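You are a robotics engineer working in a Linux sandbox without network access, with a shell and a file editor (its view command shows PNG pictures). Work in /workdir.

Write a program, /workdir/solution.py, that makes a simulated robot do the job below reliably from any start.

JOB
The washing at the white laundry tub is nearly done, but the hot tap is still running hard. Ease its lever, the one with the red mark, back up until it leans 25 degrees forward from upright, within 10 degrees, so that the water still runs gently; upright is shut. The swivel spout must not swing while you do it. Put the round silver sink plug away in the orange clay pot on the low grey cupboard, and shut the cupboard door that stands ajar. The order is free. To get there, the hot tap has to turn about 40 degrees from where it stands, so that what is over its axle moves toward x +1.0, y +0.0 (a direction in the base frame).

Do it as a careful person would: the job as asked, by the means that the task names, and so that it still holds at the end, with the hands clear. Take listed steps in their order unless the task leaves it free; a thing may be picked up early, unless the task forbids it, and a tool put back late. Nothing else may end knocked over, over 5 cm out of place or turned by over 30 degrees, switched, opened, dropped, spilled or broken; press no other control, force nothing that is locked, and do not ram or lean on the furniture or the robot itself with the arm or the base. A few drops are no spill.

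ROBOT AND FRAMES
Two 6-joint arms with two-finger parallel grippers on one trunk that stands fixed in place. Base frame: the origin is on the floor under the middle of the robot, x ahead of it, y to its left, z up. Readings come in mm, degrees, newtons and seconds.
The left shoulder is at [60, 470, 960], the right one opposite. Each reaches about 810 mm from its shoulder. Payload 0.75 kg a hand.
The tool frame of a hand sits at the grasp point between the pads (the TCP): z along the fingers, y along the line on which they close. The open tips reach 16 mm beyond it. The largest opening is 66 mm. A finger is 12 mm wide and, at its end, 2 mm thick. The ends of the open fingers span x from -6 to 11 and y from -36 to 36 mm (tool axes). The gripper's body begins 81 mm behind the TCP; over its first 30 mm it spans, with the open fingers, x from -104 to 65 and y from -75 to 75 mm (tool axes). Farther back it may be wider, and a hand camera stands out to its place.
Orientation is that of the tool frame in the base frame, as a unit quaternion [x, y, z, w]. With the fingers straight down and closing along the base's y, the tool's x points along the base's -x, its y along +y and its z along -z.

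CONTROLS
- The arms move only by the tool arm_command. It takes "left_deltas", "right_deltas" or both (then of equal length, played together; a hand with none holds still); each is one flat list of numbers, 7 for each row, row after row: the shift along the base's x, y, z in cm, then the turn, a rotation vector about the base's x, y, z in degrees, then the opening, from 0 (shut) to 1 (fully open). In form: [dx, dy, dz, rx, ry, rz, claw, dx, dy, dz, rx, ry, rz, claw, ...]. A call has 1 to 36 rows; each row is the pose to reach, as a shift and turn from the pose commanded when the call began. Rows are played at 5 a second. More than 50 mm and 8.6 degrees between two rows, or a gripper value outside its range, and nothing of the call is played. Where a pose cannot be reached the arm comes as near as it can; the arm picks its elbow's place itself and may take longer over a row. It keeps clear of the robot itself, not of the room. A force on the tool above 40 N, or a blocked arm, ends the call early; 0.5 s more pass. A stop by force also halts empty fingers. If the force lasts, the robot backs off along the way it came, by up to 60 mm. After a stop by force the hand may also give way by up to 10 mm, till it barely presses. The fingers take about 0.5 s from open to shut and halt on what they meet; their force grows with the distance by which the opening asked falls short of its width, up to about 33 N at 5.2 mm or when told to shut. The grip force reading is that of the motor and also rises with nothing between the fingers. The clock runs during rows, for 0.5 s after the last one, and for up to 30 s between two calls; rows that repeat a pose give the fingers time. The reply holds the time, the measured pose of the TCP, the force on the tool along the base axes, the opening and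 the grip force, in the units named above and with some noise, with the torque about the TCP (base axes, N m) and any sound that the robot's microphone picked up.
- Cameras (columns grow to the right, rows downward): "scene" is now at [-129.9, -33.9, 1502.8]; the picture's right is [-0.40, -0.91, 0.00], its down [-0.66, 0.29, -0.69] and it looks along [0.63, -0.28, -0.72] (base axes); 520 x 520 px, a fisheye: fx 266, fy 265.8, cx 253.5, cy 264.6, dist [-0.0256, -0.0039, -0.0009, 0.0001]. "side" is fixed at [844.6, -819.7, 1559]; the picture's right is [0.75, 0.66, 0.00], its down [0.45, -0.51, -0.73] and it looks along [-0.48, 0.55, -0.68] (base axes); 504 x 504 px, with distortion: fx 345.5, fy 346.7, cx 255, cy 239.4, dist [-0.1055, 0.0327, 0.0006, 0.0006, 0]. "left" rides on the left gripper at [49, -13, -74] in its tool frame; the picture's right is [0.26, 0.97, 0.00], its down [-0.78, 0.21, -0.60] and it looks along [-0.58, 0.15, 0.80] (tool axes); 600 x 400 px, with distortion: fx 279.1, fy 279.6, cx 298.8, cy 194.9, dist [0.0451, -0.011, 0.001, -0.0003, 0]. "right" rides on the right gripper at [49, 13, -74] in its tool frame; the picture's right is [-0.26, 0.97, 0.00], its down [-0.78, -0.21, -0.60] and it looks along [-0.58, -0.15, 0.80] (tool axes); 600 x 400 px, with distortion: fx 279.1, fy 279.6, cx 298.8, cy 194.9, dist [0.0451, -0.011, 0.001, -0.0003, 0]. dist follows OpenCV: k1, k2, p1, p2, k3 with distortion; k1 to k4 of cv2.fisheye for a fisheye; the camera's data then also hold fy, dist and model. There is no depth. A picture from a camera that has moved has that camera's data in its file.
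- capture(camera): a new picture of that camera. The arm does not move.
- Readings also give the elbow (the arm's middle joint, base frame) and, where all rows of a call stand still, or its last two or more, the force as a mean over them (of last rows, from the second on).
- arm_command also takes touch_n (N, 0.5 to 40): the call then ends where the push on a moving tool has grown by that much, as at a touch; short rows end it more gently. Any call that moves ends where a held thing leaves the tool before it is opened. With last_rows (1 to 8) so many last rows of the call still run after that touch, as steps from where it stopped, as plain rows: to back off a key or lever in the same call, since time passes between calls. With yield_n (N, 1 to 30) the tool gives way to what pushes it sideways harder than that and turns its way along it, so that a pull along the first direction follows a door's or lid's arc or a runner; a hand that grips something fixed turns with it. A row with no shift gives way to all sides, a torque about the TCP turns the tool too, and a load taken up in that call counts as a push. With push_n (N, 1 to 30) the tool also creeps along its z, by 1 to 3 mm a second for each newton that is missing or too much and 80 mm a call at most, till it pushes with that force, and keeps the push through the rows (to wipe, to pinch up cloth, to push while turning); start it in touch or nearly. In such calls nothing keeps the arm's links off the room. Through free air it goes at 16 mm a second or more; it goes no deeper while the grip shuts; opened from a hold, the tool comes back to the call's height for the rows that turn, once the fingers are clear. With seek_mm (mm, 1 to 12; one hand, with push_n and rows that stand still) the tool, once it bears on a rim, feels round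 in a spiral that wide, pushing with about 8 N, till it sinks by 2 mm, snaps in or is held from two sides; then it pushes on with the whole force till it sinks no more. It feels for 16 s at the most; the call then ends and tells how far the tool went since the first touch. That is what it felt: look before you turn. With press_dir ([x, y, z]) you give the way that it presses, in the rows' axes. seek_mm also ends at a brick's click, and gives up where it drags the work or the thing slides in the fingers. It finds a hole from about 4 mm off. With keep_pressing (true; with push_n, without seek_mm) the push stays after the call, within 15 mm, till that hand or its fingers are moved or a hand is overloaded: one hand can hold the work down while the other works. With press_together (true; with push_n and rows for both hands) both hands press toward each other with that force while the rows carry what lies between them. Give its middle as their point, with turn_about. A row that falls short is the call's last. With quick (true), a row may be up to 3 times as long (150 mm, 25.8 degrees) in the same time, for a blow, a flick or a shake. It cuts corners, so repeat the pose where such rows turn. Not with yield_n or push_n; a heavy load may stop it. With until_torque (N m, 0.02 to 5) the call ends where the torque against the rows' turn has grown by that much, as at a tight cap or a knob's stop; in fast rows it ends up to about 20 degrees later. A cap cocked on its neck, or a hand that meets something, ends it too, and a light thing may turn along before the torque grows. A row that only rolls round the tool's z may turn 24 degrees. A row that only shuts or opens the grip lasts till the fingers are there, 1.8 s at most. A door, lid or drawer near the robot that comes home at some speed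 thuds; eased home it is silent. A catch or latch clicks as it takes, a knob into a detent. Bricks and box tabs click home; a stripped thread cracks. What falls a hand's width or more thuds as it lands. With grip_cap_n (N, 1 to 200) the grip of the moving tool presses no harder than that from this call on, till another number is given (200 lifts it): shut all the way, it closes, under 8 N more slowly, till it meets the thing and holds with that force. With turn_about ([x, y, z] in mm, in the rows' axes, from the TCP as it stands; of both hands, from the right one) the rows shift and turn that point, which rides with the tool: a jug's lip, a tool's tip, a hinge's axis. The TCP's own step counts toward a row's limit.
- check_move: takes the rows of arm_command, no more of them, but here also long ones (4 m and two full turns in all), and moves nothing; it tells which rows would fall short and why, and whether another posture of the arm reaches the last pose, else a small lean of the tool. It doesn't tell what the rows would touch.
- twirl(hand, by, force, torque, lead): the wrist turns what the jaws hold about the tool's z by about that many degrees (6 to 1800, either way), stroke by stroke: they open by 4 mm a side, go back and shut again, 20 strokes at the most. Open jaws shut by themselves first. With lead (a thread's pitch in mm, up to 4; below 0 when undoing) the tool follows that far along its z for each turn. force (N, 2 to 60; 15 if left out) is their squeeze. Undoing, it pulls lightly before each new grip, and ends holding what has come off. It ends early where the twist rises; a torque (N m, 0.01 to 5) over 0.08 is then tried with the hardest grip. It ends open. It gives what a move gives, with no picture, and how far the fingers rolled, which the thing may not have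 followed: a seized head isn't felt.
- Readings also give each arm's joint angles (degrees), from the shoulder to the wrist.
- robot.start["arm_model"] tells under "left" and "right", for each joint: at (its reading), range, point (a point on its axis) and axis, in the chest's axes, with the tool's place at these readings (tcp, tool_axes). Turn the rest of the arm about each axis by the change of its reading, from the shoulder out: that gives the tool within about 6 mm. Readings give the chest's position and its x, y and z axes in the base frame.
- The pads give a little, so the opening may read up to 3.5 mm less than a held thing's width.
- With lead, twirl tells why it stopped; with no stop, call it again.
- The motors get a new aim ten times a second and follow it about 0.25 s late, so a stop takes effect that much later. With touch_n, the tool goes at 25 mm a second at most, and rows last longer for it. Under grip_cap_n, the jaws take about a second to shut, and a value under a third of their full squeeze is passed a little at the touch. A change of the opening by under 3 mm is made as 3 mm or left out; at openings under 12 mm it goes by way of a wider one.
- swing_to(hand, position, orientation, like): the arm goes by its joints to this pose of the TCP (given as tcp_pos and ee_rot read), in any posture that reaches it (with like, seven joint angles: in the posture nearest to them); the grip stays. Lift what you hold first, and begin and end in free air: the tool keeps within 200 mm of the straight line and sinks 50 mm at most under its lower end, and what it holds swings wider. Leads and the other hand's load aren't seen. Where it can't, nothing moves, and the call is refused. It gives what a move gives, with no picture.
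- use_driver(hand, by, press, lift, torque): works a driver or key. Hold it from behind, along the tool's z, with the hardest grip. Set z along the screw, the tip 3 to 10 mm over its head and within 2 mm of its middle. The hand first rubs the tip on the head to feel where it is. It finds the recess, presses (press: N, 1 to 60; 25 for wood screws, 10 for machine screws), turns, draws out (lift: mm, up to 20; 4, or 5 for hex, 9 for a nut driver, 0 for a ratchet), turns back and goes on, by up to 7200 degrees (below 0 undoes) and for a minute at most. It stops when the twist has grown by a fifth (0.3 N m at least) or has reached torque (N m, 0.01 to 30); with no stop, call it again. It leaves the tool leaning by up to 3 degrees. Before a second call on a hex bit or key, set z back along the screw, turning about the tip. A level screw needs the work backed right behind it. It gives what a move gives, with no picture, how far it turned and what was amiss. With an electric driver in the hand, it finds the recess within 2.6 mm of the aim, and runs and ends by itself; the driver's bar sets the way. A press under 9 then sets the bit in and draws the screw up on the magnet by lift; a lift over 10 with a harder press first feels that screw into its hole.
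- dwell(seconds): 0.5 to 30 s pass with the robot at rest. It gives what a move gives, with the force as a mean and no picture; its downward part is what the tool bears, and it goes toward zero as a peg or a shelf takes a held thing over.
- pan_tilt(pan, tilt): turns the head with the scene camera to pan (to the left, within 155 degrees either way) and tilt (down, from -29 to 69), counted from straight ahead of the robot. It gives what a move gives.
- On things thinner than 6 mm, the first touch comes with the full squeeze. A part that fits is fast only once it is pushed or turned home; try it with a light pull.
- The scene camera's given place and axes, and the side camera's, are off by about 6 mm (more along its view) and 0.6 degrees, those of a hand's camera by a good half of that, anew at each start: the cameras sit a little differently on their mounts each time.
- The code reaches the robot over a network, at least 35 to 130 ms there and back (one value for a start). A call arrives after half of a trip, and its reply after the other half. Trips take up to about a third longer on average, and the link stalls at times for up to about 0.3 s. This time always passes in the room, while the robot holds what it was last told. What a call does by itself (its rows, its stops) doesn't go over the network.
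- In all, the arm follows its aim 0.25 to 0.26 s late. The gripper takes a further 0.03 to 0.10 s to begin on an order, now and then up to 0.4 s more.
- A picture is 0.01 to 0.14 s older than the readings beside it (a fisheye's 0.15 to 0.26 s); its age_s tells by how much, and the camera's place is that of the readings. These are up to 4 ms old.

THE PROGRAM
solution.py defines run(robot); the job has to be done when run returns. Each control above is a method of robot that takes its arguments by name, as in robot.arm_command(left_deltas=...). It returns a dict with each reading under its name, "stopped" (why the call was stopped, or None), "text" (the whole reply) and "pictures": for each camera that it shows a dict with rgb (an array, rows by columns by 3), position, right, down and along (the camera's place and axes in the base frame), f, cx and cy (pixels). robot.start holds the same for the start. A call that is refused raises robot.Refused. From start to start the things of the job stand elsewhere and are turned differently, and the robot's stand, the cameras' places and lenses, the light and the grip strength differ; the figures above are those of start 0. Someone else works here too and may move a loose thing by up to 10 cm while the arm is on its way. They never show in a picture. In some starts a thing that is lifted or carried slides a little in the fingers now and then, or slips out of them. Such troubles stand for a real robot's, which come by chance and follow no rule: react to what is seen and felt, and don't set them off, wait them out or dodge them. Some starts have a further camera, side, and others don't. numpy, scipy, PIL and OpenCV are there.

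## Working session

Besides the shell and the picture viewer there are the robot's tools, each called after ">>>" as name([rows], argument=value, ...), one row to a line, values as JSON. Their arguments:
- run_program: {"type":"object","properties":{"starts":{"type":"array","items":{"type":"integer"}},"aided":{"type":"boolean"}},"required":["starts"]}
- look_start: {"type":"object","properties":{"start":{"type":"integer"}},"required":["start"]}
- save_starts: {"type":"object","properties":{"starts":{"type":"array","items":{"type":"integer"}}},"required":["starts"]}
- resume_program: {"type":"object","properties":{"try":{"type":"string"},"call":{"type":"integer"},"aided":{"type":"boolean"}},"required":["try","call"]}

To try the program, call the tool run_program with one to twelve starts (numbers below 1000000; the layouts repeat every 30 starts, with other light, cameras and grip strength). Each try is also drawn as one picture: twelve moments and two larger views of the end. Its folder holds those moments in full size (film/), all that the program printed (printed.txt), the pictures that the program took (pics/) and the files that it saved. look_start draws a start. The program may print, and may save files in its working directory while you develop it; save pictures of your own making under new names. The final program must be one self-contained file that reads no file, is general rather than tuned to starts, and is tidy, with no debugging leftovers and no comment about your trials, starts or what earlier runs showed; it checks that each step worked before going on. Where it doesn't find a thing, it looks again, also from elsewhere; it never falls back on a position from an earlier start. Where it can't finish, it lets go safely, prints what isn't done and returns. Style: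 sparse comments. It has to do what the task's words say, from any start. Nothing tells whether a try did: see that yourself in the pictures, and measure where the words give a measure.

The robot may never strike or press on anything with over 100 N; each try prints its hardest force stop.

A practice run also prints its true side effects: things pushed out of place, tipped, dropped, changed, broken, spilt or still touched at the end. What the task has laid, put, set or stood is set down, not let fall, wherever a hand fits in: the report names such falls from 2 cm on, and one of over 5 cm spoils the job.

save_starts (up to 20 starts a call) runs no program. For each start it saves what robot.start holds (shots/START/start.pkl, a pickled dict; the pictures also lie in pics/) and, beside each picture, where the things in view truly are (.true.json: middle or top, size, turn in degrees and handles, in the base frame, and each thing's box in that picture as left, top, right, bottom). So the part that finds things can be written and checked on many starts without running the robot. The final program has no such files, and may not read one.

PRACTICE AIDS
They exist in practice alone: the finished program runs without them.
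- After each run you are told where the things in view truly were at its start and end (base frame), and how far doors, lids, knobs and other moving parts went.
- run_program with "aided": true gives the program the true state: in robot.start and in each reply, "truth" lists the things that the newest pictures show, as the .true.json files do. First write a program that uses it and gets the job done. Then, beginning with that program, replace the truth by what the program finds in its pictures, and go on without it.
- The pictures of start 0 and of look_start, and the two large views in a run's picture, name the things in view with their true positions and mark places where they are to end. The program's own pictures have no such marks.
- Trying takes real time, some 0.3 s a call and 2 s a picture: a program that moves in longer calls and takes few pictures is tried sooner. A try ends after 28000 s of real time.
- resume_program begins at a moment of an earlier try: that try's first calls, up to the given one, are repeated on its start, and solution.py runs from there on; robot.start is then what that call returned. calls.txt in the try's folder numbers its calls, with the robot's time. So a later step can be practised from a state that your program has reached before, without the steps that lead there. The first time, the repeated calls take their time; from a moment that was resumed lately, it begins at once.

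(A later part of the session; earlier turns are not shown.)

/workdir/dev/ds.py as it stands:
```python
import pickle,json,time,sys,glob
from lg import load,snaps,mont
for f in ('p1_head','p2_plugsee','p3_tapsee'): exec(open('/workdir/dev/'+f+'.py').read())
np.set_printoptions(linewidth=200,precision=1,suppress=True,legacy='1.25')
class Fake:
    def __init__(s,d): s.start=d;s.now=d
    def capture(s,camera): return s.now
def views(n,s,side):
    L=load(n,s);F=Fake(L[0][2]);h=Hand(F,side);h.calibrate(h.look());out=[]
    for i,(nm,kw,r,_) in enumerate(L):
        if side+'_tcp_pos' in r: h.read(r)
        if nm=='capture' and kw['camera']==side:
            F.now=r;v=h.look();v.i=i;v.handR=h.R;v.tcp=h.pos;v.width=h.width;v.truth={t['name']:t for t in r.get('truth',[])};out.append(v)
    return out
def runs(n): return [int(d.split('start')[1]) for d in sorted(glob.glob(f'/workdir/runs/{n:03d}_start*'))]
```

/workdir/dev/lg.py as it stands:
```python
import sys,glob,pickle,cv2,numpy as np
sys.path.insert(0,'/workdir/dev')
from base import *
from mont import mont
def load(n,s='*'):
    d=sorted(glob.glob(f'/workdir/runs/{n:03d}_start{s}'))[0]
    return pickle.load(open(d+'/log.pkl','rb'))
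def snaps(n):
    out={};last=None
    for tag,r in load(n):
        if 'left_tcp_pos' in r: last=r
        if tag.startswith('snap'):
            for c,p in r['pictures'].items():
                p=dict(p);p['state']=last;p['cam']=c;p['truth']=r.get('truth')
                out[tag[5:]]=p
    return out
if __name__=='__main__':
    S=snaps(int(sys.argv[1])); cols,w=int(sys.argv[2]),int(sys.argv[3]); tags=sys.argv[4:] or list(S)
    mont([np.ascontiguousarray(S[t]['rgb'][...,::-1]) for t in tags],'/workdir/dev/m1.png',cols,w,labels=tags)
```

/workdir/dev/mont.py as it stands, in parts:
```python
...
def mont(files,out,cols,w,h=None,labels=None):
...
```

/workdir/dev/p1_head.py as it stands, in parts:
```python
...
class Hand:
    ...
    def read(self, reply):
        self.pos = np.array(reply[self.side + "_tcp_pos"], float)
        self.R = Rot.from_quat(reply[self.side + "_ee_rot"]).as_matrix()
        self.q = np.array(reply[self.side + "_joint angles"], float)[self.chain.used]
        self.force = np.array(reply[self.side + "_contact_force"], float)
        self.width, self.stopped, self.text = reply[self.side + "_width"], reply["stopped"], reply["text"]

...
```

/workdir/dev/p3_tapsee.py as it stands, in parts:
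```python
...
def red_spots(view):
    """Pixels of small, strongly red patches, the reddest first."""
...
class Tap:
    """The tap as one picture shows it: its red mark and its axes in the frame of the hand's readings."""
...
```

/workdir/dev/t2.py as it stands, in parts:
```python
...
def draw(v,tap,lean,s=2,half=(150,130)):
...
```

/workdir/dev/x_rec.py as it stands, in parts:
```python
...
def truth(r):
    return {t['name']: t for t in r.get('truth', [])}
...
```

```bash
cd /workdir; for d in runs/009*; do echo $d; cut -c1-190 $d/notes.txt; done
```

```text
runs/009_start0
1 cal True [ 2.7  2.9 -3.9] | tap=65.0 door=25.0
3 see_tap [] | tap=65.0 door=25.0
5 see_tap [(0.36, '[ 864.5 -390.4  956.8]', '[-5.5 -2.9  1. ]', '[66.   0.3]')] | tap=65.0 door=25.0
7 see_tap [(0.37, '[ 841.9 -403.3  932.1]', '[-7.1 -0.5  1.9]', '[65.   0.5]')] | tap=65.0 door=25.0
9 see_tap [(0.74, '[ 835.  -374.3  917.9]', '[-6.6 -3.6  5. ]', '[66.5  0.5]')] | tap=65.0 door=25.0
11 see_tap [(0.72, '[ 835.3 -376.2  919. ]', '[-6.6 -2.7  3.9]', '[68.5  0.5]')] | tap=65.0 door=25.0
13 grip 13.0 [ 770.5 -375.   942.8] [ 12.1  60.3  65.6  19.8 -56.2 -23.2] [-14.3  -2.1   4.7] | tap=65.0 door=25.0
15 turn 60.4 [ 1.2  0.7 -1.3] 13.0 [-19.5  -3.   -6.4] [ 12.3  59.5  65.   21.8 -53.7 -24.7]  | tap=60.2 door=25.0
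16 turn 49.2 [ 2.  -1.5 -2.2] 13.0 [-16.6  -1.9  -6.7] [ 12.   58.9  63.4  22.1 -50.3 -25.8]  | tap=48.5 door=25.0
17 turn 38.6 [ 2.4 -4.8 -3.3] 13.0 [-10.5  -1.5  -6.4] [ 12.1  56.8  62.   27.7 -42.8 -31. ]  | tap=38.0 door=25.0
18 turn 27.2 [ 2.4 -9.4 -4.8] 13.0 [ 1.6 -0.5 -8.1] [ 11.9  55.1  58.9  37.7 -32.6 -40.7]  | tap=26.7 door=25.0
19 turn 24.9 [  2.4 -11.1  -5.2] 13.0 [-8.6 -1.4 -7.8] [ 11.7  54.2  58.1  42.6 -28.7 -44.9]  | tap=24.7 door=25.0
23 see_tap [(0.42, '[ 842.9 -393.2  934.8]', '[-7.1 -1.6  1.8]', '[28.5  0.7]')] | tap=24.7 door=25.0
runs/009_start11
1 cal True [-4.3  1.1  0.7] | tap=65.0 door=25.0
3 see_tap [(0.48, '[ 841.9 -376.2  928.7]', '[-0.1 -1.4 -3.4]', '[61.   0.3]')] | tap=65.0 door=25.0
5 see_tap [(0.46, '[ 829.  -366.7  917.7]', '[-1.2 -1.6 -4.2]', '[65.   0.5]')] | tap=65.0 door=25.0
7 see_tap [(0.8, '[ 829.8 -350.4  926. ]', '[-0.6 -5.6  1.1]', '[66.   0.5]')] | tap=65.0 door=25.0
9 see_tap [(0.77, '[ 830.7 -350.3  923.5]', '[-0.  -4.1  0.5]', '[65.   0.5]')] | tap=65.0 door=25.0
11 grip 13.1 [ 766.6 -346.8  945.3] [ 16.7  61.9  61.8  30.1 -57.7 -25.8] [-11.4  -2.6   5.3] | tap=65.3 door=25.0
13 turn 58.5 [ 2.5  3.2 -2. ] 13.1 [-23.5  -5.4  -4.5] [ 17.   61.4  60.3  33.2 -55.4 -28.3]  | tap=58.2 door=25.0
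14 turn 48.6 [ 3.5  2.2 -3.4] 12.8 [-13.4  -0.5  -7.3] [ 16.7  60.5  59.   35.  -51.7 -30.2]  | tap=47.5 door=25.0
15 turn 37.6 [ 4.   0.7 -5.3] 12.8 [-14.3  -1.1  -7.8] [ 16.5  58.7  57.6  39.8 -44.9 -35.1]  | tap=35.8 door=25.0
16 turn 26.7 [ 4.6 -2.  -8.7] 12.8 [-10.6  -1.3  -8. ] [ 15.9  56.7  55.   50.6 -35.1 -45.8]  | tap=24.8 door=25.0
20 see_tap [(0.52, '[ 829.3 -368.6  918.1]', '[-0.7 -2.1 -3.3]', '[27.   0.7]')] | tap=24.7 door=25.0
runs/009_start13
1 cal True [ 5.9  1.5 -4.7] | tap=65.0 door=25.0
3 see_tap [(0.42, '[ 865.  -375.6  928.4]', '[-3.1  1.8  1.4]', '[71.5  0.3]')] | tap=65.0 door=25.0
5 see_tap [(0.45, '[ 856.2 -400.2  922.1]', '[-4.7 -0.   0.1]', '[66.   0.5]')] | tap=65.0 door=25.0
7 see_tap [(0.83, '[ 841.6 -386.   909.3]', '[-4.  -0.2  3.7]', '[67.5  0.5]')] | tap=65.0 door=25.0
9 see_tap [(0.8, '[ 840.6 -388.7  909.3]', '[-5.2 -1.9  2.9]', '[66.   0.5]')] | tap=65.0 door=25.0
11 grip 13.1 [ 777.7 -388.3  932.9] [ 11.1  61.9  63.4  20.7 -54.7 -22.6] [-20.3  -3.7   7.7] | tap=65.1 door=25.0
13 turn 59.4 [ 3.2 -0.1 -1.7] 13.0 [-21.6  -3.   -6.4] [ 11.2  61.4  62.3  22.5 -52.1 -23.9]  | tap=58.1 door=25.0
14 turn 49.3 [ 3.9 -1.7 -3.1] 12.9 [-15.9  -0.8  -7.1] [ 11.1  60.4  61.   24.  -48.1 -26. ]  | tap=47.5 door=25.0
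15 turn 38.6 [ 3.5 -3.5 -4. ] 12.9 [-16.5  -1.6  -6.9] [ 11.2  58.6  59.5  29.  -41.1 -31.2]  | tap=36.4 door=25.0
16 turn 27.3 [ 2.8 -5.5 -4.8] 13.1 [-12.3  -1.5  -7.8] [ 11.1  56.8  56.4  39.5 -31.2 -41.6]  | tap=24.9 door=25.0
17 turn 23.9 [ 2.6 -6.2 -4.9] 13.3 [-14.5  -0.3  -6.9] [ 11.   56.4  54.9  45.1 -27.3 -46.7]  | tap=21.3 door=25.0
21 see_tap [(0.53, '[ 853.9 -393.4  921.3]', '[-3.7  0.3  1.1]', '[25.   0.6]')] | tap=21.2 door=25.0
runs/009_start7
1 cal True [ 0.5 -0.2  0.6] | tap=65.0 door=25.0
3 see_tap [(0.45, '[ 863.  -398.2  922.4]', '[-1.1 -0.6 -0.9]', '[69.   0.3]')] | tap=65.0 door=25.0
5 see_tap [(0.47, '[ 850.  -402.6  917.4]', '[-2.2 -0.1 -0.8]', '[67.   0.5]')] | tap=65.0 door=25.0
7 see_tap [(0.86, '[ 840.3 -391.   909.4]', '[-1.6 -1.1  2.6]', '[67.5  0.6]')] | tap=65.0 door=25.0
9 see_tap [(0.75, '[ 841.4 -393.3  909.4]', '[-1.7  1.1  1.4]', '[72.   0.5]')] | tap=65.0 door=25.0
11 grip 13.4 [ 778.9 -392.8  935.1] [ 11.5  60.1  64.2  25.5 -51.5 -23.1] [-11.8  -3.6   4.3] | tap=65.0 door=25.0
13 turn 63.6 [ 2.9  0.4 -2. ] 13.4 [-21.3  -2.4  -7.4] [ 11.6  59.4  63.7  27.4 -48.9 -25. ]  | tap=61.2 door=25.0
14 turn 54.1 [ 3.2 -0.4 -2.9] 13.2 [-18.6  -2.5  -6.5] [ 11.5  59.4  61.6  28.5 -46.7 -26.6]  | tap=51.7 door=25.0
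15 turn 42.7 [ 2.9 -1.2 -3.9] 12.8 [-17.1  -1.6  -7.4] [ 11.3  58.4  59.4  32.3 -41.  -30.5]  | tap=40.0 door=25.0
16 turn 31.7 [ 2.4 -2.7 -4.9] 12.8 [-13.6  -0.8  -8.1] [ 11.2  56.7  56.4  42.7 -31.4 -41.2]  | tap=28.4 door=25.0
17 turn 23.7 [ 1.7 -3.9 -5.2] 13.0 [-9.4  0.7 -7.7] [ 11.1  56.4  51.8  59.7 -24.6 -58.2]  | tap=20.3 door=25.0
21 see_tap [(0.52, '[ 850.4 -401.2  917.2]', '[-2.3 -0.1 -0.7]', '[25.5  0.7]')] | tap=20.2 door=25.0
```

```bash
cd /workdir/dev; cat > t6.py <<'E'
exec(open('ds.py').read())
exec('def draw'+open('t2.py').read().split('def draw')[1].split('def masked')[0])
ims=[]
for s in (0,7,13):
    V=views(9,s,'right')
    ims.append(V[1].rgb[::-1,::-1,::-1].astype(np.uint8).copy())
for s in (0,7,13):
    v=views(9,s,'right')[-1]
    t=Tap(v,next(red_spots(v)),230,360);ims.append(draw(v,t,v.truth['hot tap']['now'],s=4,half=(90,70)))
mont(ims,'m1.png',3,600)
E
python3 t6.py
```

```text
(no output)
```

View /workdir/dev/m1.png

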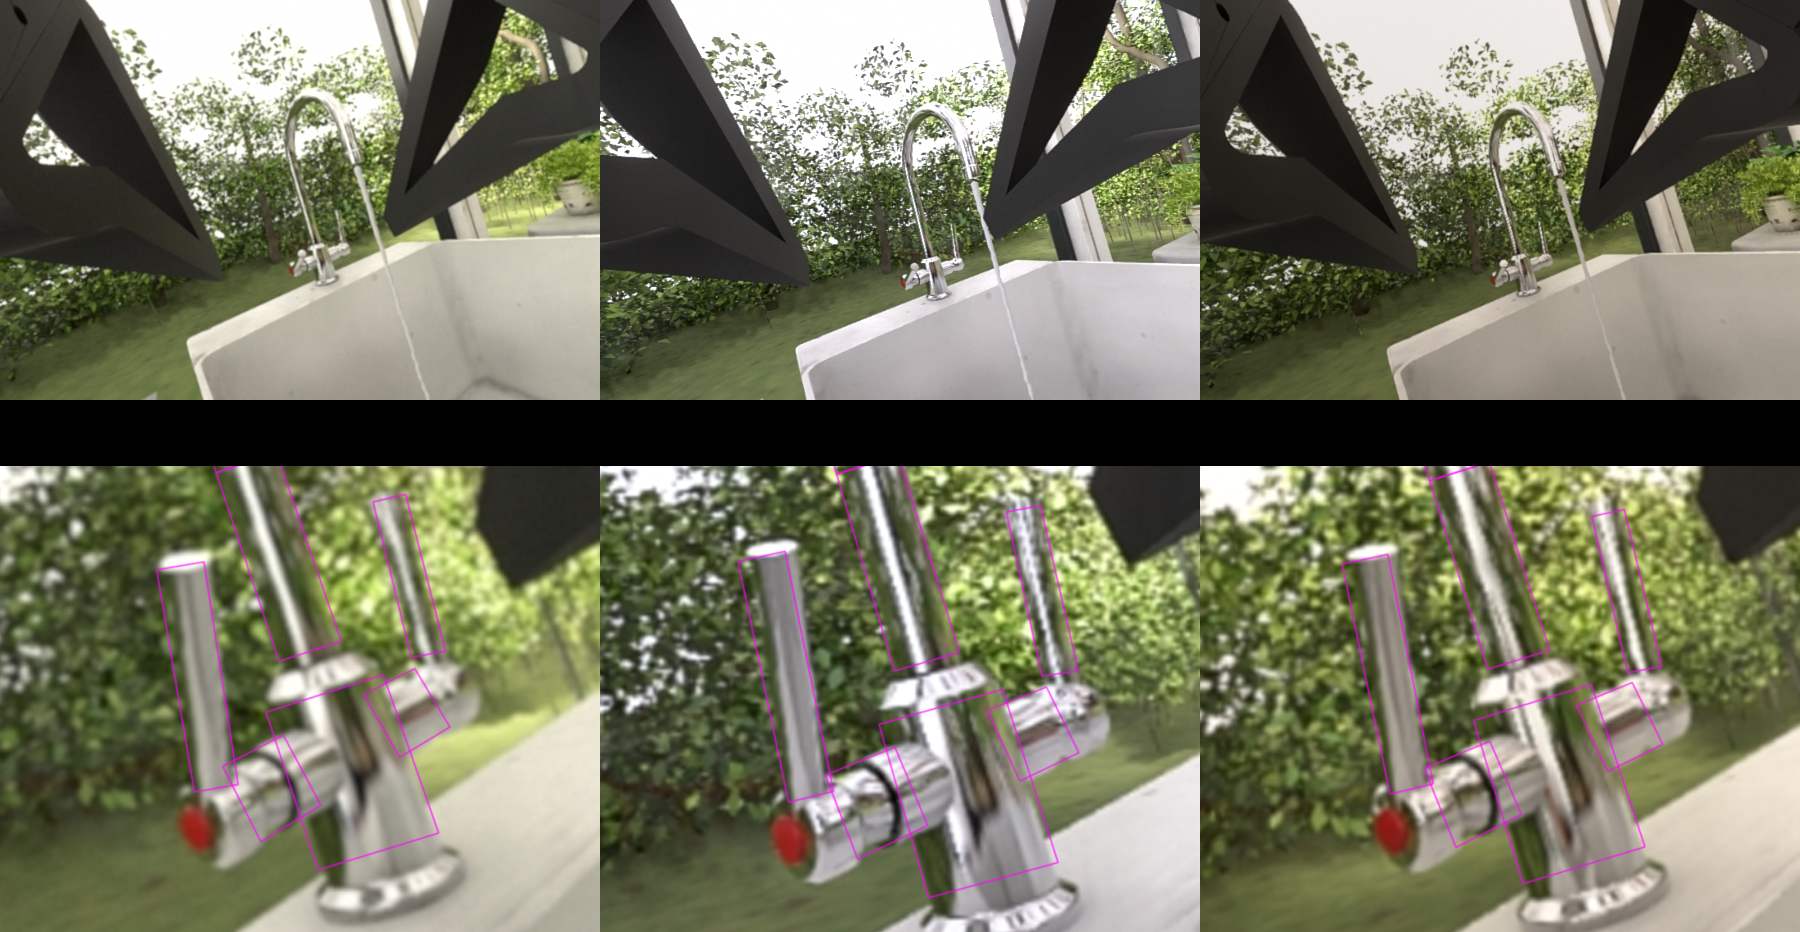

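```bash
cd /workdir; ls; ls dev runs; cat dev/p1_head.py
```

```text
dev
pics
runs
shots
solution.py
start0
dev:
base.py
caps.py
ds.py
f1.py
g1.py
g2.py
g3.py
g4.py
g5.py
g6.py
id1.py
id1b.py
k1.py
kin.py
lg.py
m1.png
m2.png
m3.png
mont.py
o1.txt
o2.txt
ov1.py
p1_head.py
p2_plugsee.py
p3_tapsee.py
p5_tap.py
summ.py
t1.py
t2.py
t3.py
t4.py
t5.py
t6.py
tapset.pkl
x1.py
x2.py
x3.py
x4.py
x5.py
x6.py
x_common.py
x_rec.py

runs:
002_start0
003_start2
004_start3
004_start4
005_start6
006_start0
006_start6
007_start1
007_start5
007_start8
008_start0
008_start11
008_start13
008_start2
008_start3
008_start4
008_start7
008_start9
009_start0
009_start11
009_start13
009_start7
"""Ease the hot tap back, shut the cupboard door, and put the sink plug into the clay pot.

The arms' readings are a few degrees off the truth, so every target is measured by the camera of the
hand that is to touch it, again and again as the hand comes nearer. Units are mm, degrees and newtons.
"""
import copy

import cv2
import numpy as np
from scipy.optimize import least_squares
from scipy.spatial.transform import Rotation as Rot

UP = np.array([0.0, 0.0, 1.0])


class Failed(Exception):
    """A step cannot be finished."""


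# ---------------------------------------------------------------- geometry

def unit(v):
    v = np.asarray(v, float)
    return v / np.linalg.norm(v, axis=-1, keepdims=True)


def turn(rotvec):
    return Rot.from_rotvec(rotvec, degrees=True).as_matrix()


def turn_between(start, end):
    return Rot.from_matrix(end @ start.T).as_rotvec(degrees=True)


def heading(v):
    return np.degrees(np.arctan2(v[1], v[0]))


def toward(yaw, rise=0.0):
    a, e = np.radians(yaw), np.radians(rise)
    return np.stack(np.broadcast_arrays(np.cos(a) * np.cos(e), np.sin(a) * np.cos(e), np.sin(e)), -1)


def aim(yaw, dip, roll=0.0):
    """Tool axes for fingers that head along yaw and point down by dip; roll 0 has the camera below."""
    level = np.array([[0, 0, 1.0], [0, 1, 0], [-1, 0, 0]])
    return Rot.from_euler("ZYX", [yaw, dip, roll], degrees=True).as_matrix() @ level


def sample(image, uv, outside=0.0):
    flat = np.ascontiguousarray(uv, np.float32).reshape(-1, 2)
    rows = -(-len(flat) // 1024)
    grid = np.resize(flat, (rows, 1024, 2))
    out = cv2.remap(image, grid, None, cv2.INTER_LINEAR, borderValue=(outside,) * 4)
    return out.reshape((-1,) + image.shape[2:])[:len(flat)].reshape(uv.shape[:-1] + image.shape[2:])


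def blur(image, sigma):
    return cv2.GaussianBlur(np.asarray(image, np.float32), (0, 0), sigma)


def climb(score, centre, spread, first=2000, rounds=10):
    """Maximise a score that takes many guesses at once: a wide random scan, then ever narrower ones."""
    rng = np.random.default_rng(0)
    spread = np.asarray(spread, float)
    guesses = centre + spread * rng.uniform(-1, 1, (first, len(spread)))
    values = np.concatenate([score(part) for part in np.array_split(guesses, first // 400 + 1)])
    for k in range(rounds):
        keep = np.argsort(-values)[:max(2, 12 - 2 * k)]
        guesses, values = guesses[keep], values[keep]
        near = guesses[rng.integers(len(keep), size=300)]
        near = near + spread * 0.2 * 0.72**k * rng.normal(size=near.shape)
        guesses, values = np.vstack([guesses, near]), np.r_[values, score(near)]
    return guesses[values.argmax()], values.max()


class View:
    """A picture with its camera."""

    def __init__(self, picture):
        self.rgb = np.asarray(picture["rgb"], np.float32)
        self.pos = np.array(picture["position"], float)
        self.R = Rot.from_matrix(np.array([picture[k] for k in ("right", "down", "along")], float).T).as_matrix()
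        self.focal = np.array([picture["f"], picture.get("fy", picture["f"])], float)
        self.centre = np.array([picture["cx"], picture["cy"]], float)
        self.dist = np.array(picture.get("dist", np.zeros(5)), float)
        self.fisheye = picture.get("model") == "fisheye"
        self.clear = np.ones(self.rgb.shape[:2], np.float32)

    def moved(self, rotvec, about, shift=0.0):
        view = copy.copy(self)
        view.R, view.pos = turn(rotvec) @ self.R, about + turn(rotvec) @ (self.pos - about) + shift
        return view

    def project(self, points):
        x, y, z = np.moveaxis((np.asarray(points) - self.pos) @ self.R, -1, 0)
        d = self.dist
        if self.fisheye:
            r = np.hypot(x, y) + 1e-9
            t = np.arctan2(r, z)
            scale = t * np.polyval(np.r_[d[3::-1], 1], t * t) / r
            return np.stack([x * scale, y * scale], -1) * self.focal + self.centre
        x, y = x / np.maximum(z, 1), y / np.maximum(z, 1)
        r2 = np.minimum(x * x + y * y, 3.0)
        scale = 1 + r2 * (d[0] + r2 * (d[1] + r2 * d[4])) + 2 * d[2] * y + 2 * d[3] * x
        return np.stack([x * scale + d[3] * r2, y * scale + d[2] * r2], -1) * self.focal + self.centre

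    def rays(self, uv):
        flat = ((np.asarray(uv, float) - self.centre) / self.focal).reshape(-1, 1, 2)
        undistort = cv2.fisheye.undistortPoints if self.fisheye else cv2.undistortPoints
        xy = undistort(flat, np.eye(3), self.dist).reshape(-1, 2)
        return unit(np.c_[xy, np.ones(len(xy))] @ self.R.T).reshape(np.shape(uv)[:-1] + (3,))

    def on_level(self, uv, z):
        d = self.rays(uv)
        return self.pos + d * (z - self.pos[2]) / d[..., 2:]


# ---------------------------------------------------------------- the arms

class Chain:
    """Kinematics of one arm, from the model that the robot gives."""

    def __init__(self, start, side):
        m = start["arm_model"][side]
        chest, axes = np.array(start["chest position"], float), np.array(start["chest axes"], float).T
        self.used = [i for i, a in enumerate(m["axis"]) if np.linalg.norm(a) > 0.5]
        self.zero = np.array(m["at"], float)[self.used]
        self.limits = np.array(m["range"], float)[self.used]
        self.points = np.array(m["point"], float)[self.used] @ axes.T + chest
        self.axes = unit(np.array(m["axis"], float)[self.used] @ axes.T)
        self.tcp = axes @ m["tcp"] + chest
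        self.tool = Rot.from_matrix(axes @ np.array(m["tool_axes"], float).T).as_matrix()
        self.shoulder = self.points[1]
        self.span = np.linalg.norm(self.points[2] - self.shoulder) + np.linalg.norm(self.points[4] - self.points[2])
        self.hand_length = np.linalg.norm(self.tcp - self.points[4])

    def forward(self, q):
        R, t, points, axes = np.eye(3), np.zeros(3), [], []
        for step, point, axis in zip(turn(self.axes * (q - self.zero)[:, None]), self.points, self.axes):
            points.append(R @ point + t)
            axes.append(R @ axis)
            t = t + R @ (point - step @ point)
            R = R @ step
        pos = R @ self.tcp + t
        jacobian = np.radians(np.vstack([np.cross(axes, pos - np.array(points)).T, 200 * np.array(axes).T]))
        return pos, R @ self.tool, jacobian

    def inverse(self, pos, R, q):
        """The joint angles near q that give a tool pose, or None."""
        for _ in range(60):
            p, M, J = self.forward(q)
            miss = np.r_[pos - p, 200 * np.radians(turn_between(M, R))]
            if np.linalg.norm(miss) < 0.05:
                return q
            step = np.linalg.solve(J.T @ J + 0.005 * np.eye(6), J.T @ miss)
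            q = np.clip(q + step * min(1, 15 / np.abs(step).max()), *self.limits.T)
        return None

    def spare_reach(self, pos, R):
        return self.span - np.linalg.norm(pos - self.hand_length * R[:, 2] - self.shoulder)


# A finger's tip in tool axes, from the pad's middle line outward, and how its edges run back from there.
TIP_Z, TIP_X, TIP_THICK = 16.0, (-1.45, 8.5), 2.0
INNER_EDGE, OUTER_EDGE = np.array([-0.35, 0.094, -1]), np.array([0.206, 0.41, -1])


def finger_corners(width, back):
    """Corners of both fingers' cross-sections at these distances behind the tips."""
    back = np.asarray(back, float)[:, None]
    xs = TIP_X[0] + INNER_EDGE[0] * back, TIP_X[1] + OUTER_EDGE[0] * back + np.clip(back - 55, 0, 5)
    ys = width / 2 + INNER_EDGE[1] * back, width / 2 + TIP_THICK + OUTER_EDGE[1] * np.minimum(back, 65)
    one = np.vstack([np.hstack([x, y, TIP_Z - back]) for x in xs for y in ys])
    return one, one * [1, -1, 1]


class Hand:
    """One arm. Each joint stays put until its command has crossed a band of friction; moves allow for that."""

    BAND = np.array([0.15, 1.05, 0.35, 0.15, 0.25, 0.15])
    SAG = np.array([0, -1.6, -0.3, 0, 0, 0])

    def __init__(self, robot, side):
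        self.robot, self.side = robot, side
        self.chain = Chain(robot.start, side)
        self.claw, self.slack = 1.0, np.zeros(6)
        self.lens_error = np.zeros(3)
        self.read(robot.start)
        camera = View(robot.start["pictures"][side])
        self.lens = self.R.T @ (camera.pos - self.pos)

    def read(self, reply):
        self.pos = np.array(reply[self.side + "_tcp_pos"], float)
        self.R = Rot.from_quat(reply[self.side + "_ee_rot"]).as_matrix()
        self.q = np.array(reply[self.side + "_joint angles"], float)[self.chain.used]
        self.force = np.array(reply[self.side + "_contact_force"], float)
        self.width, self.stopped, self.text = reply[self.side + "_width"], reply["stopped"], reply["text"]

    def posture(self, pos, R, wrist=1):
        """Joint angles for a pose, elbow up, with the wrist bent down (1) or up (-1); None if out of reach."""
        waist = heading(pos - self.chain.hand_length * R[:, 2] - self.chain.shoulder) * np.sign(self.chain.axes[0, 2])
        for roll in (0, -150, 150):
            q = self.chain.inverse(pos, R, np.array([waist, 20, 80, 0, 50 * wrist, roll], float))
            if q is not None and q[2] > 15 and abs(q[3]) < 150 and q[4] * wrist > 0:
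                return q
        return None

    def plan(self, pos, R, step):
        shift, spin = pos - self.pos, turn_between(self.R, R)
        p, M, _ = self.chain.forward(self.q)
        count = int(max(np.linalg.norm(shift) / step, np.linalg.norm(spin) / 6)) + 1
        path = [self.q]
        for k in np.arange(1, count + 1) / count:
            q = self.chain.inverse(p + k * shift, turn(k * spin) @ M, path[-1])
            if q is None or np.abs(q - path[-1]).max() > 30:
                return None
            path.append(q)
        return path[1:]

    def play(self, path, **options):
        slack, last, rows = self.slack, self.q, []
        p0, R0, _ = self.chain.forward(self.q + self.SAG + slack)
        for q in path:
            slack, last = np.clip(slack + 20 * (q - last), -self.BAND, self.BAND), q
            p, R, _ = self.chain.forward(q + self.SAG + slack)
            rows += [*(p - p0) / 10, *turn_between(R0, R), self.claw]
        self.read(self.robot.arm_command(**{self.side + "_deltas": [float(v) for v in rows]}, **options))
        self.slack = np.zeros(6) if self.stopped else np.clip(slack + 0.5 * (last - self.q), -self.BAND, self.BAND)

    def move(self, pos, R=None, step=18.0, within=5.0, **options):
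        """Go in a straight line, `step` a row, and correct what is left. False if the move was stopped."""
        R = self.R if R is None else R
        for _ in range(5):
            path = self.plan(np.asarray(pos, float), R, step)
            if path is None:
                raise Failed(f"the {self.side} hand cannot reach {np.round(pos).tolist()}")
            self.play(path[:34] + [path[:34][-1]], **options)
            if self.stopped:
                return False
            if np.linalg.norm(pos - self.pos) < within and np.linalg.norm(turn_between(self.R, R)) < within / 2:
                break
            step = min(step, 10.0)
        return True

    def swing(self, pos, R, wrist=1):
        """Go through free air by the joints, into the posture with this bend of the wrist."""
        q = self.posture(np.asarray(pos, float), R, wrist)
        if q is None:
            raise Failed(f"the {self.side} hand cannot reach {np.round(pos).tolist()}")
        like = np.zeros(7)
        like[self.chain.used] = q
        self.read(self.robot.swing_to(hand=self.side, position=[float(v) for v in pos],
                                      orientation=Rot.from_matrix(R).as_quat().tolist(), like=like.tolist()))
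        self.slack = np.clip(q - self.q - self.SAG, -self.BAND, self.BAND)

    def set_claw(self, claw, **options):
        self.claw = claw
        self.play([self.q] * 3, **options)

    def look(self):
        """A picture from the hand, its camera's place corrected and its own fingers masked."""
        view = View(self.robot.capture(camera=self.side)["pictures"][self.side])
        view.pos = view.pos + self.R @ self.lens_error
        view.tcp = self.pos
        for corners in finger_corners(self.width, [0, 30, 55, 60, 68]):
            outline = cv2.convexHull(view.project(self.pos + corners @ self.R.T).astype(np.int32))
            cv2.fillConvexPoly(view.clear, outline, 0)
        view.clear = cv2.erode(view.clear, np.ones((9, 9)))
        return view

    def calibrate(self, view):
        """Find where the camera truly sits on the hand, from the outline of the dark open fingers."""
        run = np.linspace(0.12, 0.88, 12)[:, None]
        low, high = (np.array([x, self.width / 2, TIP_Z]) for x in TIP_X)
        out = high + [0, TIP_THICK, 0]
        edges = np.array([low + 35 * INNER_EDGE * (1 - run), low + (high - low) * run, out + 35 * OUTER_EDGE * run])
        edges = self.pos + np.vstack([edges, edges * [1, -1, 1]]) @ self.R.T
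        uv = view.project(edges)
        normal = unit(uv[:, -1:] - uv[:, :1])[..., ::-1] * [1, -1] * np.repeat([1, -1], 3)[:, None, None]
        shade = np.log(blur(view.rgb.max(2), 1.0) + 40)

        def score(errors):
            at = view.project(edges - (errors @ self.R.T)[:, None, None])
            rise = sum(sample(shade, at + k * normal) - sample(shade, at - k * normal) for k in (1.0, 3.0))
            return np.tanh(rise).mean((1, 2))

        error, fit = climb(score, np.zeros(3), [9, 9, 11], first=6000, rounds=12)
        if fit > 0.4:
            self.lens_error = self.lens_error + error
        return fit > 0.4
```

```bash
cd /workdir; cat dev/p2_plugsee.py; cat dev/x5.py
```

```text
# ---------------------------------------------------------------- seeing the pot and the plug

POT_HEIGHT, POT_RADIUS, POT_MOUTH = 115.0, 62.0, 55.5
POT_FLOOR_Z, POT_FLOOR_RADIUS = 8.0, 33.5
POT_LEVELS = np.array([0, 20, 40, 60, 80, 92, 115.0])
POT_OUTSIDE = np.array([39.5, 43.5, 47.5, 51.5, 55.5, 61, POT_RADIUS])
PLUG_RADIUS, PLUG_RIM_Z, KNOB_Z, KNOB_RADIUS = 34.0, 4.0, 23.0, 9.0
CIRCLE = toward(np.arange(0, 360, 5.0))


def off_outline(view, rays, foot, levels, radii):
    """How far rays pass outside a round upright thing that stands at foot."""
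    reach = (foot[2] + levels - view.pos[2]) / np.minimum(rays[:, 2:], -0.05)
    across = view.pos[:2] + rays[:, None, :2] * reach[..., None] - foot[:2]
    return ((np.linalg.norm(across, axis=-1) - radii) * np.abs(rays[:, 2:]) ** 0.5).min(1)


def clay_blobs(view):
    """Outline pixels and area of each clay-coloured patch, largest first."""
    r, g, b = np.moveaxis(blur(view.rgb, 0.8), -1, 0)
    clay = ((r - g) / (r + g + 20) > 0.125) & (g > 0.95 * b) & (view.clear > 0)
    clay = cv2.morphologyEx(clay.astype(np.uint8), cv2.MORPH_OPEN, np.ones((3, 3)))
    inner = cv2.erode(view.clear, np.ones((5, 5)), borderValue=0)
    contours = sorted(cv2.findContours(clay, cv2.RETR_EXTERNAL, cv2.CHAIN_APPROX_NONE)[0], key=cv2.contourArea)
    for contour in contours[:-5:-1]:
        uv = contour[:, 0]
        free = uv[inner[uv[:, 1], uv[:, 0]] > 0]
        if cv2.contourArea(contour) > 300 and len(free) > 50:
            outward = unit(free - uv.mean(0))
            yield (free + 0.5 * outward)[::len(free) // 200 + 1], uv.mean(0), cv2.contourArea(contour)


def find_pot(view, guess=None):
    """The middle of the pot's foot, from its outline and its size; None if no patch has its shape."""
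    best, most = None, 0
    for outline, middle, area in clay_blobs(view):
        rays = view.rays(outline)
        starts = [view.pos + view.rays(middle) * view.focal[0] * 118 / area**0.5 - UP * POT_HEIGHT / 2]
        starts += [] if guess is None else [guess]
        for start in starts:
            def misses(foot):
                return off_outline(view, rays, foot, POT_LEVELS, POT_OUTSIDE)

            foot = least_squares(misses, start, loss="soft_l1", f_scale=2.0).x
            foot = least_squares(misses, foot, loss="cauchy", f_scale=1.0).x
            distance = np.linalg.norm(foot - view.pos)
            share = np.mean(np.abs(misses(foot)) < 1.5 + distance / 250)
            seen = area / (view.focal[0] * 118 / distance) ** 2
            if share > 0.6 and seen > 0.25 and distance < 1500 and share * area > most:
                best, most = foot, share * area
    return best


def level_by_pot(view, foot):
    """The turn that sets the view upright and the pot's foot then, from the rim and the dark ring round its floor."""
    shade = np.log(blur(view.rgb[..., 0], 1.2) + 20)

    def ring(shifts):
        centres = (foot + UP * POT_FLOOR_Z + np.c_[shifts, np.zeros(len(shifts))])[:, None]
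        inside, on = (sample(shade, view.project(centres + CIRCLE * (POT_FLOOR_RADIUS + d))) for d in (-4, 0))
        return np.tanh(5 * (inside - on)).mean(1)

    shift, fit = climb(ring, np.zeros(2), [15, 15])
    if fit < 0.4:
        return None
    rim = foot + UP * POT_HEIGHT
    axis = unit(rim - foot - UP * POT_FLOOR_Z - np.r_[shift, 0])
    return np.degrees(np.cross(axis, UP))


def plug_candidates(view, top_z, near, radius):
    """Places on the cupboard's top where a bright disc of the plug's size shows, the likeliest first."""
    cell = 2.0
    steps = np.arange(-radius, radius + 1, cell)
    grid = np.stack(np.broadcast_arrays(near[0] + steps[None], near[1] + steps[:, None], top_z + PLUG_RIM_Z), -1)
    uv = view.project(grid)
    rgb, clear = sample(view.rgb, uv), cv2.erode(sample(view.clear, uv), np.ones((3, 3)))
    shade = np.log(blur(rgb.min(2), 0.8) + 30)
    gx, gy = (cv2.Sobel(shade, cv2.CV_32F, *d) / 8 for d in ((1, 0), (0, 1)))
    weight = clear / np.hypot(np.hypot(gx, gy), 0.02)
    y, x = np.mgrid[-22:23, -22:23] * cell
    r = np.hypot(x, y) + 1e-6
    ring = np.exp(-0.5 * ((r - PLUG_RADIUS) / 1.5) ** 2)
    ring /= ring.sum()
    votes = cv2.filter2D(gx * weight, -1, -ring * x / r) + cv2.filter2D(gy * weight, -1, -ring * y / r)
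    peaks = np.argwhere((votes == cv2.dilate(votes, np.ones((15, 15)))) & (votes > 0.25))
    peaks = sorted(peaks, key=lambda p: -votes[tuple(p)])[:4]
    return [grid[tuple(p)] - UP * PLUG_RIM_Z for p in peaks]


def fit_plug(view, foot):
    """Fit the rim of a plug that lies near foot: its foot, and the share of the rim that was found."""
    shade = blur(view.rgb.min(2), 0.8)
    for window in (7.0, 3.5, 2.0):
        radii = PLUG_RADIUS + np.linspace(-window, window, 41)
        uv = view.project(foot + UP * PLUG_RIM_Z + CIRCLE[:, None] * radii[:, None])
        fall = -np.gradient(sample(shade, uv), radii, axis=1)
        pixel = np.linalg.norm(foot - view.pos) / view.focal[0]
        usable = (sample(view.clear, uv).min(1) > 0.99) & (fall.max(1) * pixel > 2.5)
        if usable.sum() < 20:
            return foot, 0.0
        rays = view.rays(uv[np.arange(len(uv)), fall.argmax(1)][usable])

        def misses(at):
            return off_outline(view, rays, at, np.array([PLUG_RIM_Z]), PLUG_RADIUS)

        foot = least_squares(misses, foot, loss="cauchy", f_scale=0.7).x
    return foot, np.sum(np.abs(misses(foot)) < 0.6 + 0.6 * pixel) / len(CIRCLE)


def find_plug(view, top_z, near, radius):
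    best, most = None, 0.45
    for guess in plug_candidates(view, top_z, near, radius):
        foot, share = fit_plug(view, guess)
        if share > most and abs(foot[2] - top_z) < 15 + 0.06 * np.linalg.norm(foot - view.pos):
            best, most = foot, share
    return best


import pickle, time
np.set_printoptions(linewidth=200, precision=1, suppress=True)

def box(xs, ys, zs, step=10):
    axes = [np.linspace(a, b, int((b - a) / step) + 2) for a, b in (xs, ys, zs)]
    return np.stack(np.meshgrid(*axes), -1).reshape(-1, 3)

def hand_points(width):
    return np.vstack([*finger_corners(width, np.arange(0, 98, 4)), box((-30, 30), (-75, 75), (-111, -81)),
                      box((30, 68), (-33, 7), (-111, -64)), box((-104, -60), (-25, 25), (-145, -90))])

def pot_clearance(points, foot):
    p = np.stack([np.linalg.norm(points[..., :2] - foot[:2], axis=-1), points[..., 2] - foot[2]], -1)
    a, b = np.array([36.0, 0]), np.array([58.5, 112.0])
    t = np.clip((p - a) @ (b - a) / np.sum((b - a) ** 2), 0, 1)
    return (np.linalg.norm(p - a - t[..., None] * (b - a), axis=-1) - 4).min(-1)

def run(robot):
    robot = Rec(robot)
    try:
        hand = Hand(robot, 'left')
        v = hand.look(); print('cal', hand.calibrate(v), hand.lens_error)
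        T = truth(robot.start)
        v = hand.look()
        pot = find_pot(v); plug = find_plug(v, pot[2], pot, 350)
        plug = v.on_level(v.project(plug), pot[2])
        print('true', T['clay pot']['centre'], T['plug']['centre'], 'seen', pot, plug)
        dip = 64
        R = aim(heading(plug - hand.chain.shoulder) + 12, dip, 180)
        hand.swing(plug + [-20, 0, 200], R); print('swing', hand.pos, hand.q)
        grip = np.array([2, 0, 7.0])
        for up in (100, 40, 15, 0):
            v = hand.look()
            p2 = find_pot(v, pot)
            pl = find_plug(v, plug[2], plug, 130)
            print(up, 'pot', p2, 'plug', pl, 'tcp', hand.pos, 'R err', turn_between(R, hand.R))
            plug = pl
            goal = plug + UP * (KNOB_Z + up) - R @ grip
            if p2 is not None: pot = p2
            print('  clearance', pot_clearance(goal + hand_points(hand.width) @ R.T, pot))
            if up == 100: hand.move(np.r_[goal[:2], hand.pos[2]], R)
            ok = hand.move(goal, R, within=3 if up < 30 else 6, step=12)
            print('  moved', ok, hand.pos - goal, hand.force, hand.stopped)
        v = hand.look(); pl = find_plug(v, plug[2], plug, 60); print('final', pl, 'knob in tool', None if pl is None else hand.R.T @ (pl + UP * KNOB_Z - hand.pos))
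        hand.set_claw(0.0); print('grip', hand.width, hand.text[-300:])
        hand.look()
        held = hand.R.T @ (plug - hand.pos)
        hand.move(hand.pos + UP * 150); print('lift', hand.width, hand.stopped)
        hand.look()
        R2 = aim(heading(pot - hand.chain.shoulder) + 12, dip, 180)
        while hand.chain.spare_reach(pot + UP * 150 - R2 @ held, R2) < 15:
            dip -= 2; R2 = aim(heading(pot - hand.chain.shoulder) + 12, dip, 180)
        print('dip', dip)
        hand.move(pot + UP * 150 - R2 @ held, R2); print('over', hand.pos, hand.q, hand.width, hand.stopped)
        v = hand.look(); p2 = find_pot(v, pot); print('pot', p2)
        if p2 is not None: pot = p2
        hand.move(pot + UP * 150 - R2 @ held, R2)
        hand.move(pot + UP * 95 - R2 @ held, R2, step=10); print('down', hand.pos, hand.force, hand.stopped)
        v = hand.look(); print('pot', find_pot(v, pot))
        hand.set_claw(0.45); print(hand.text[-300:])
        hand.look()
        hand.move(hand.pos + UP * 80)
        hand.set_claw(1.0)
        hand.look()
    finally:
        dump()
```

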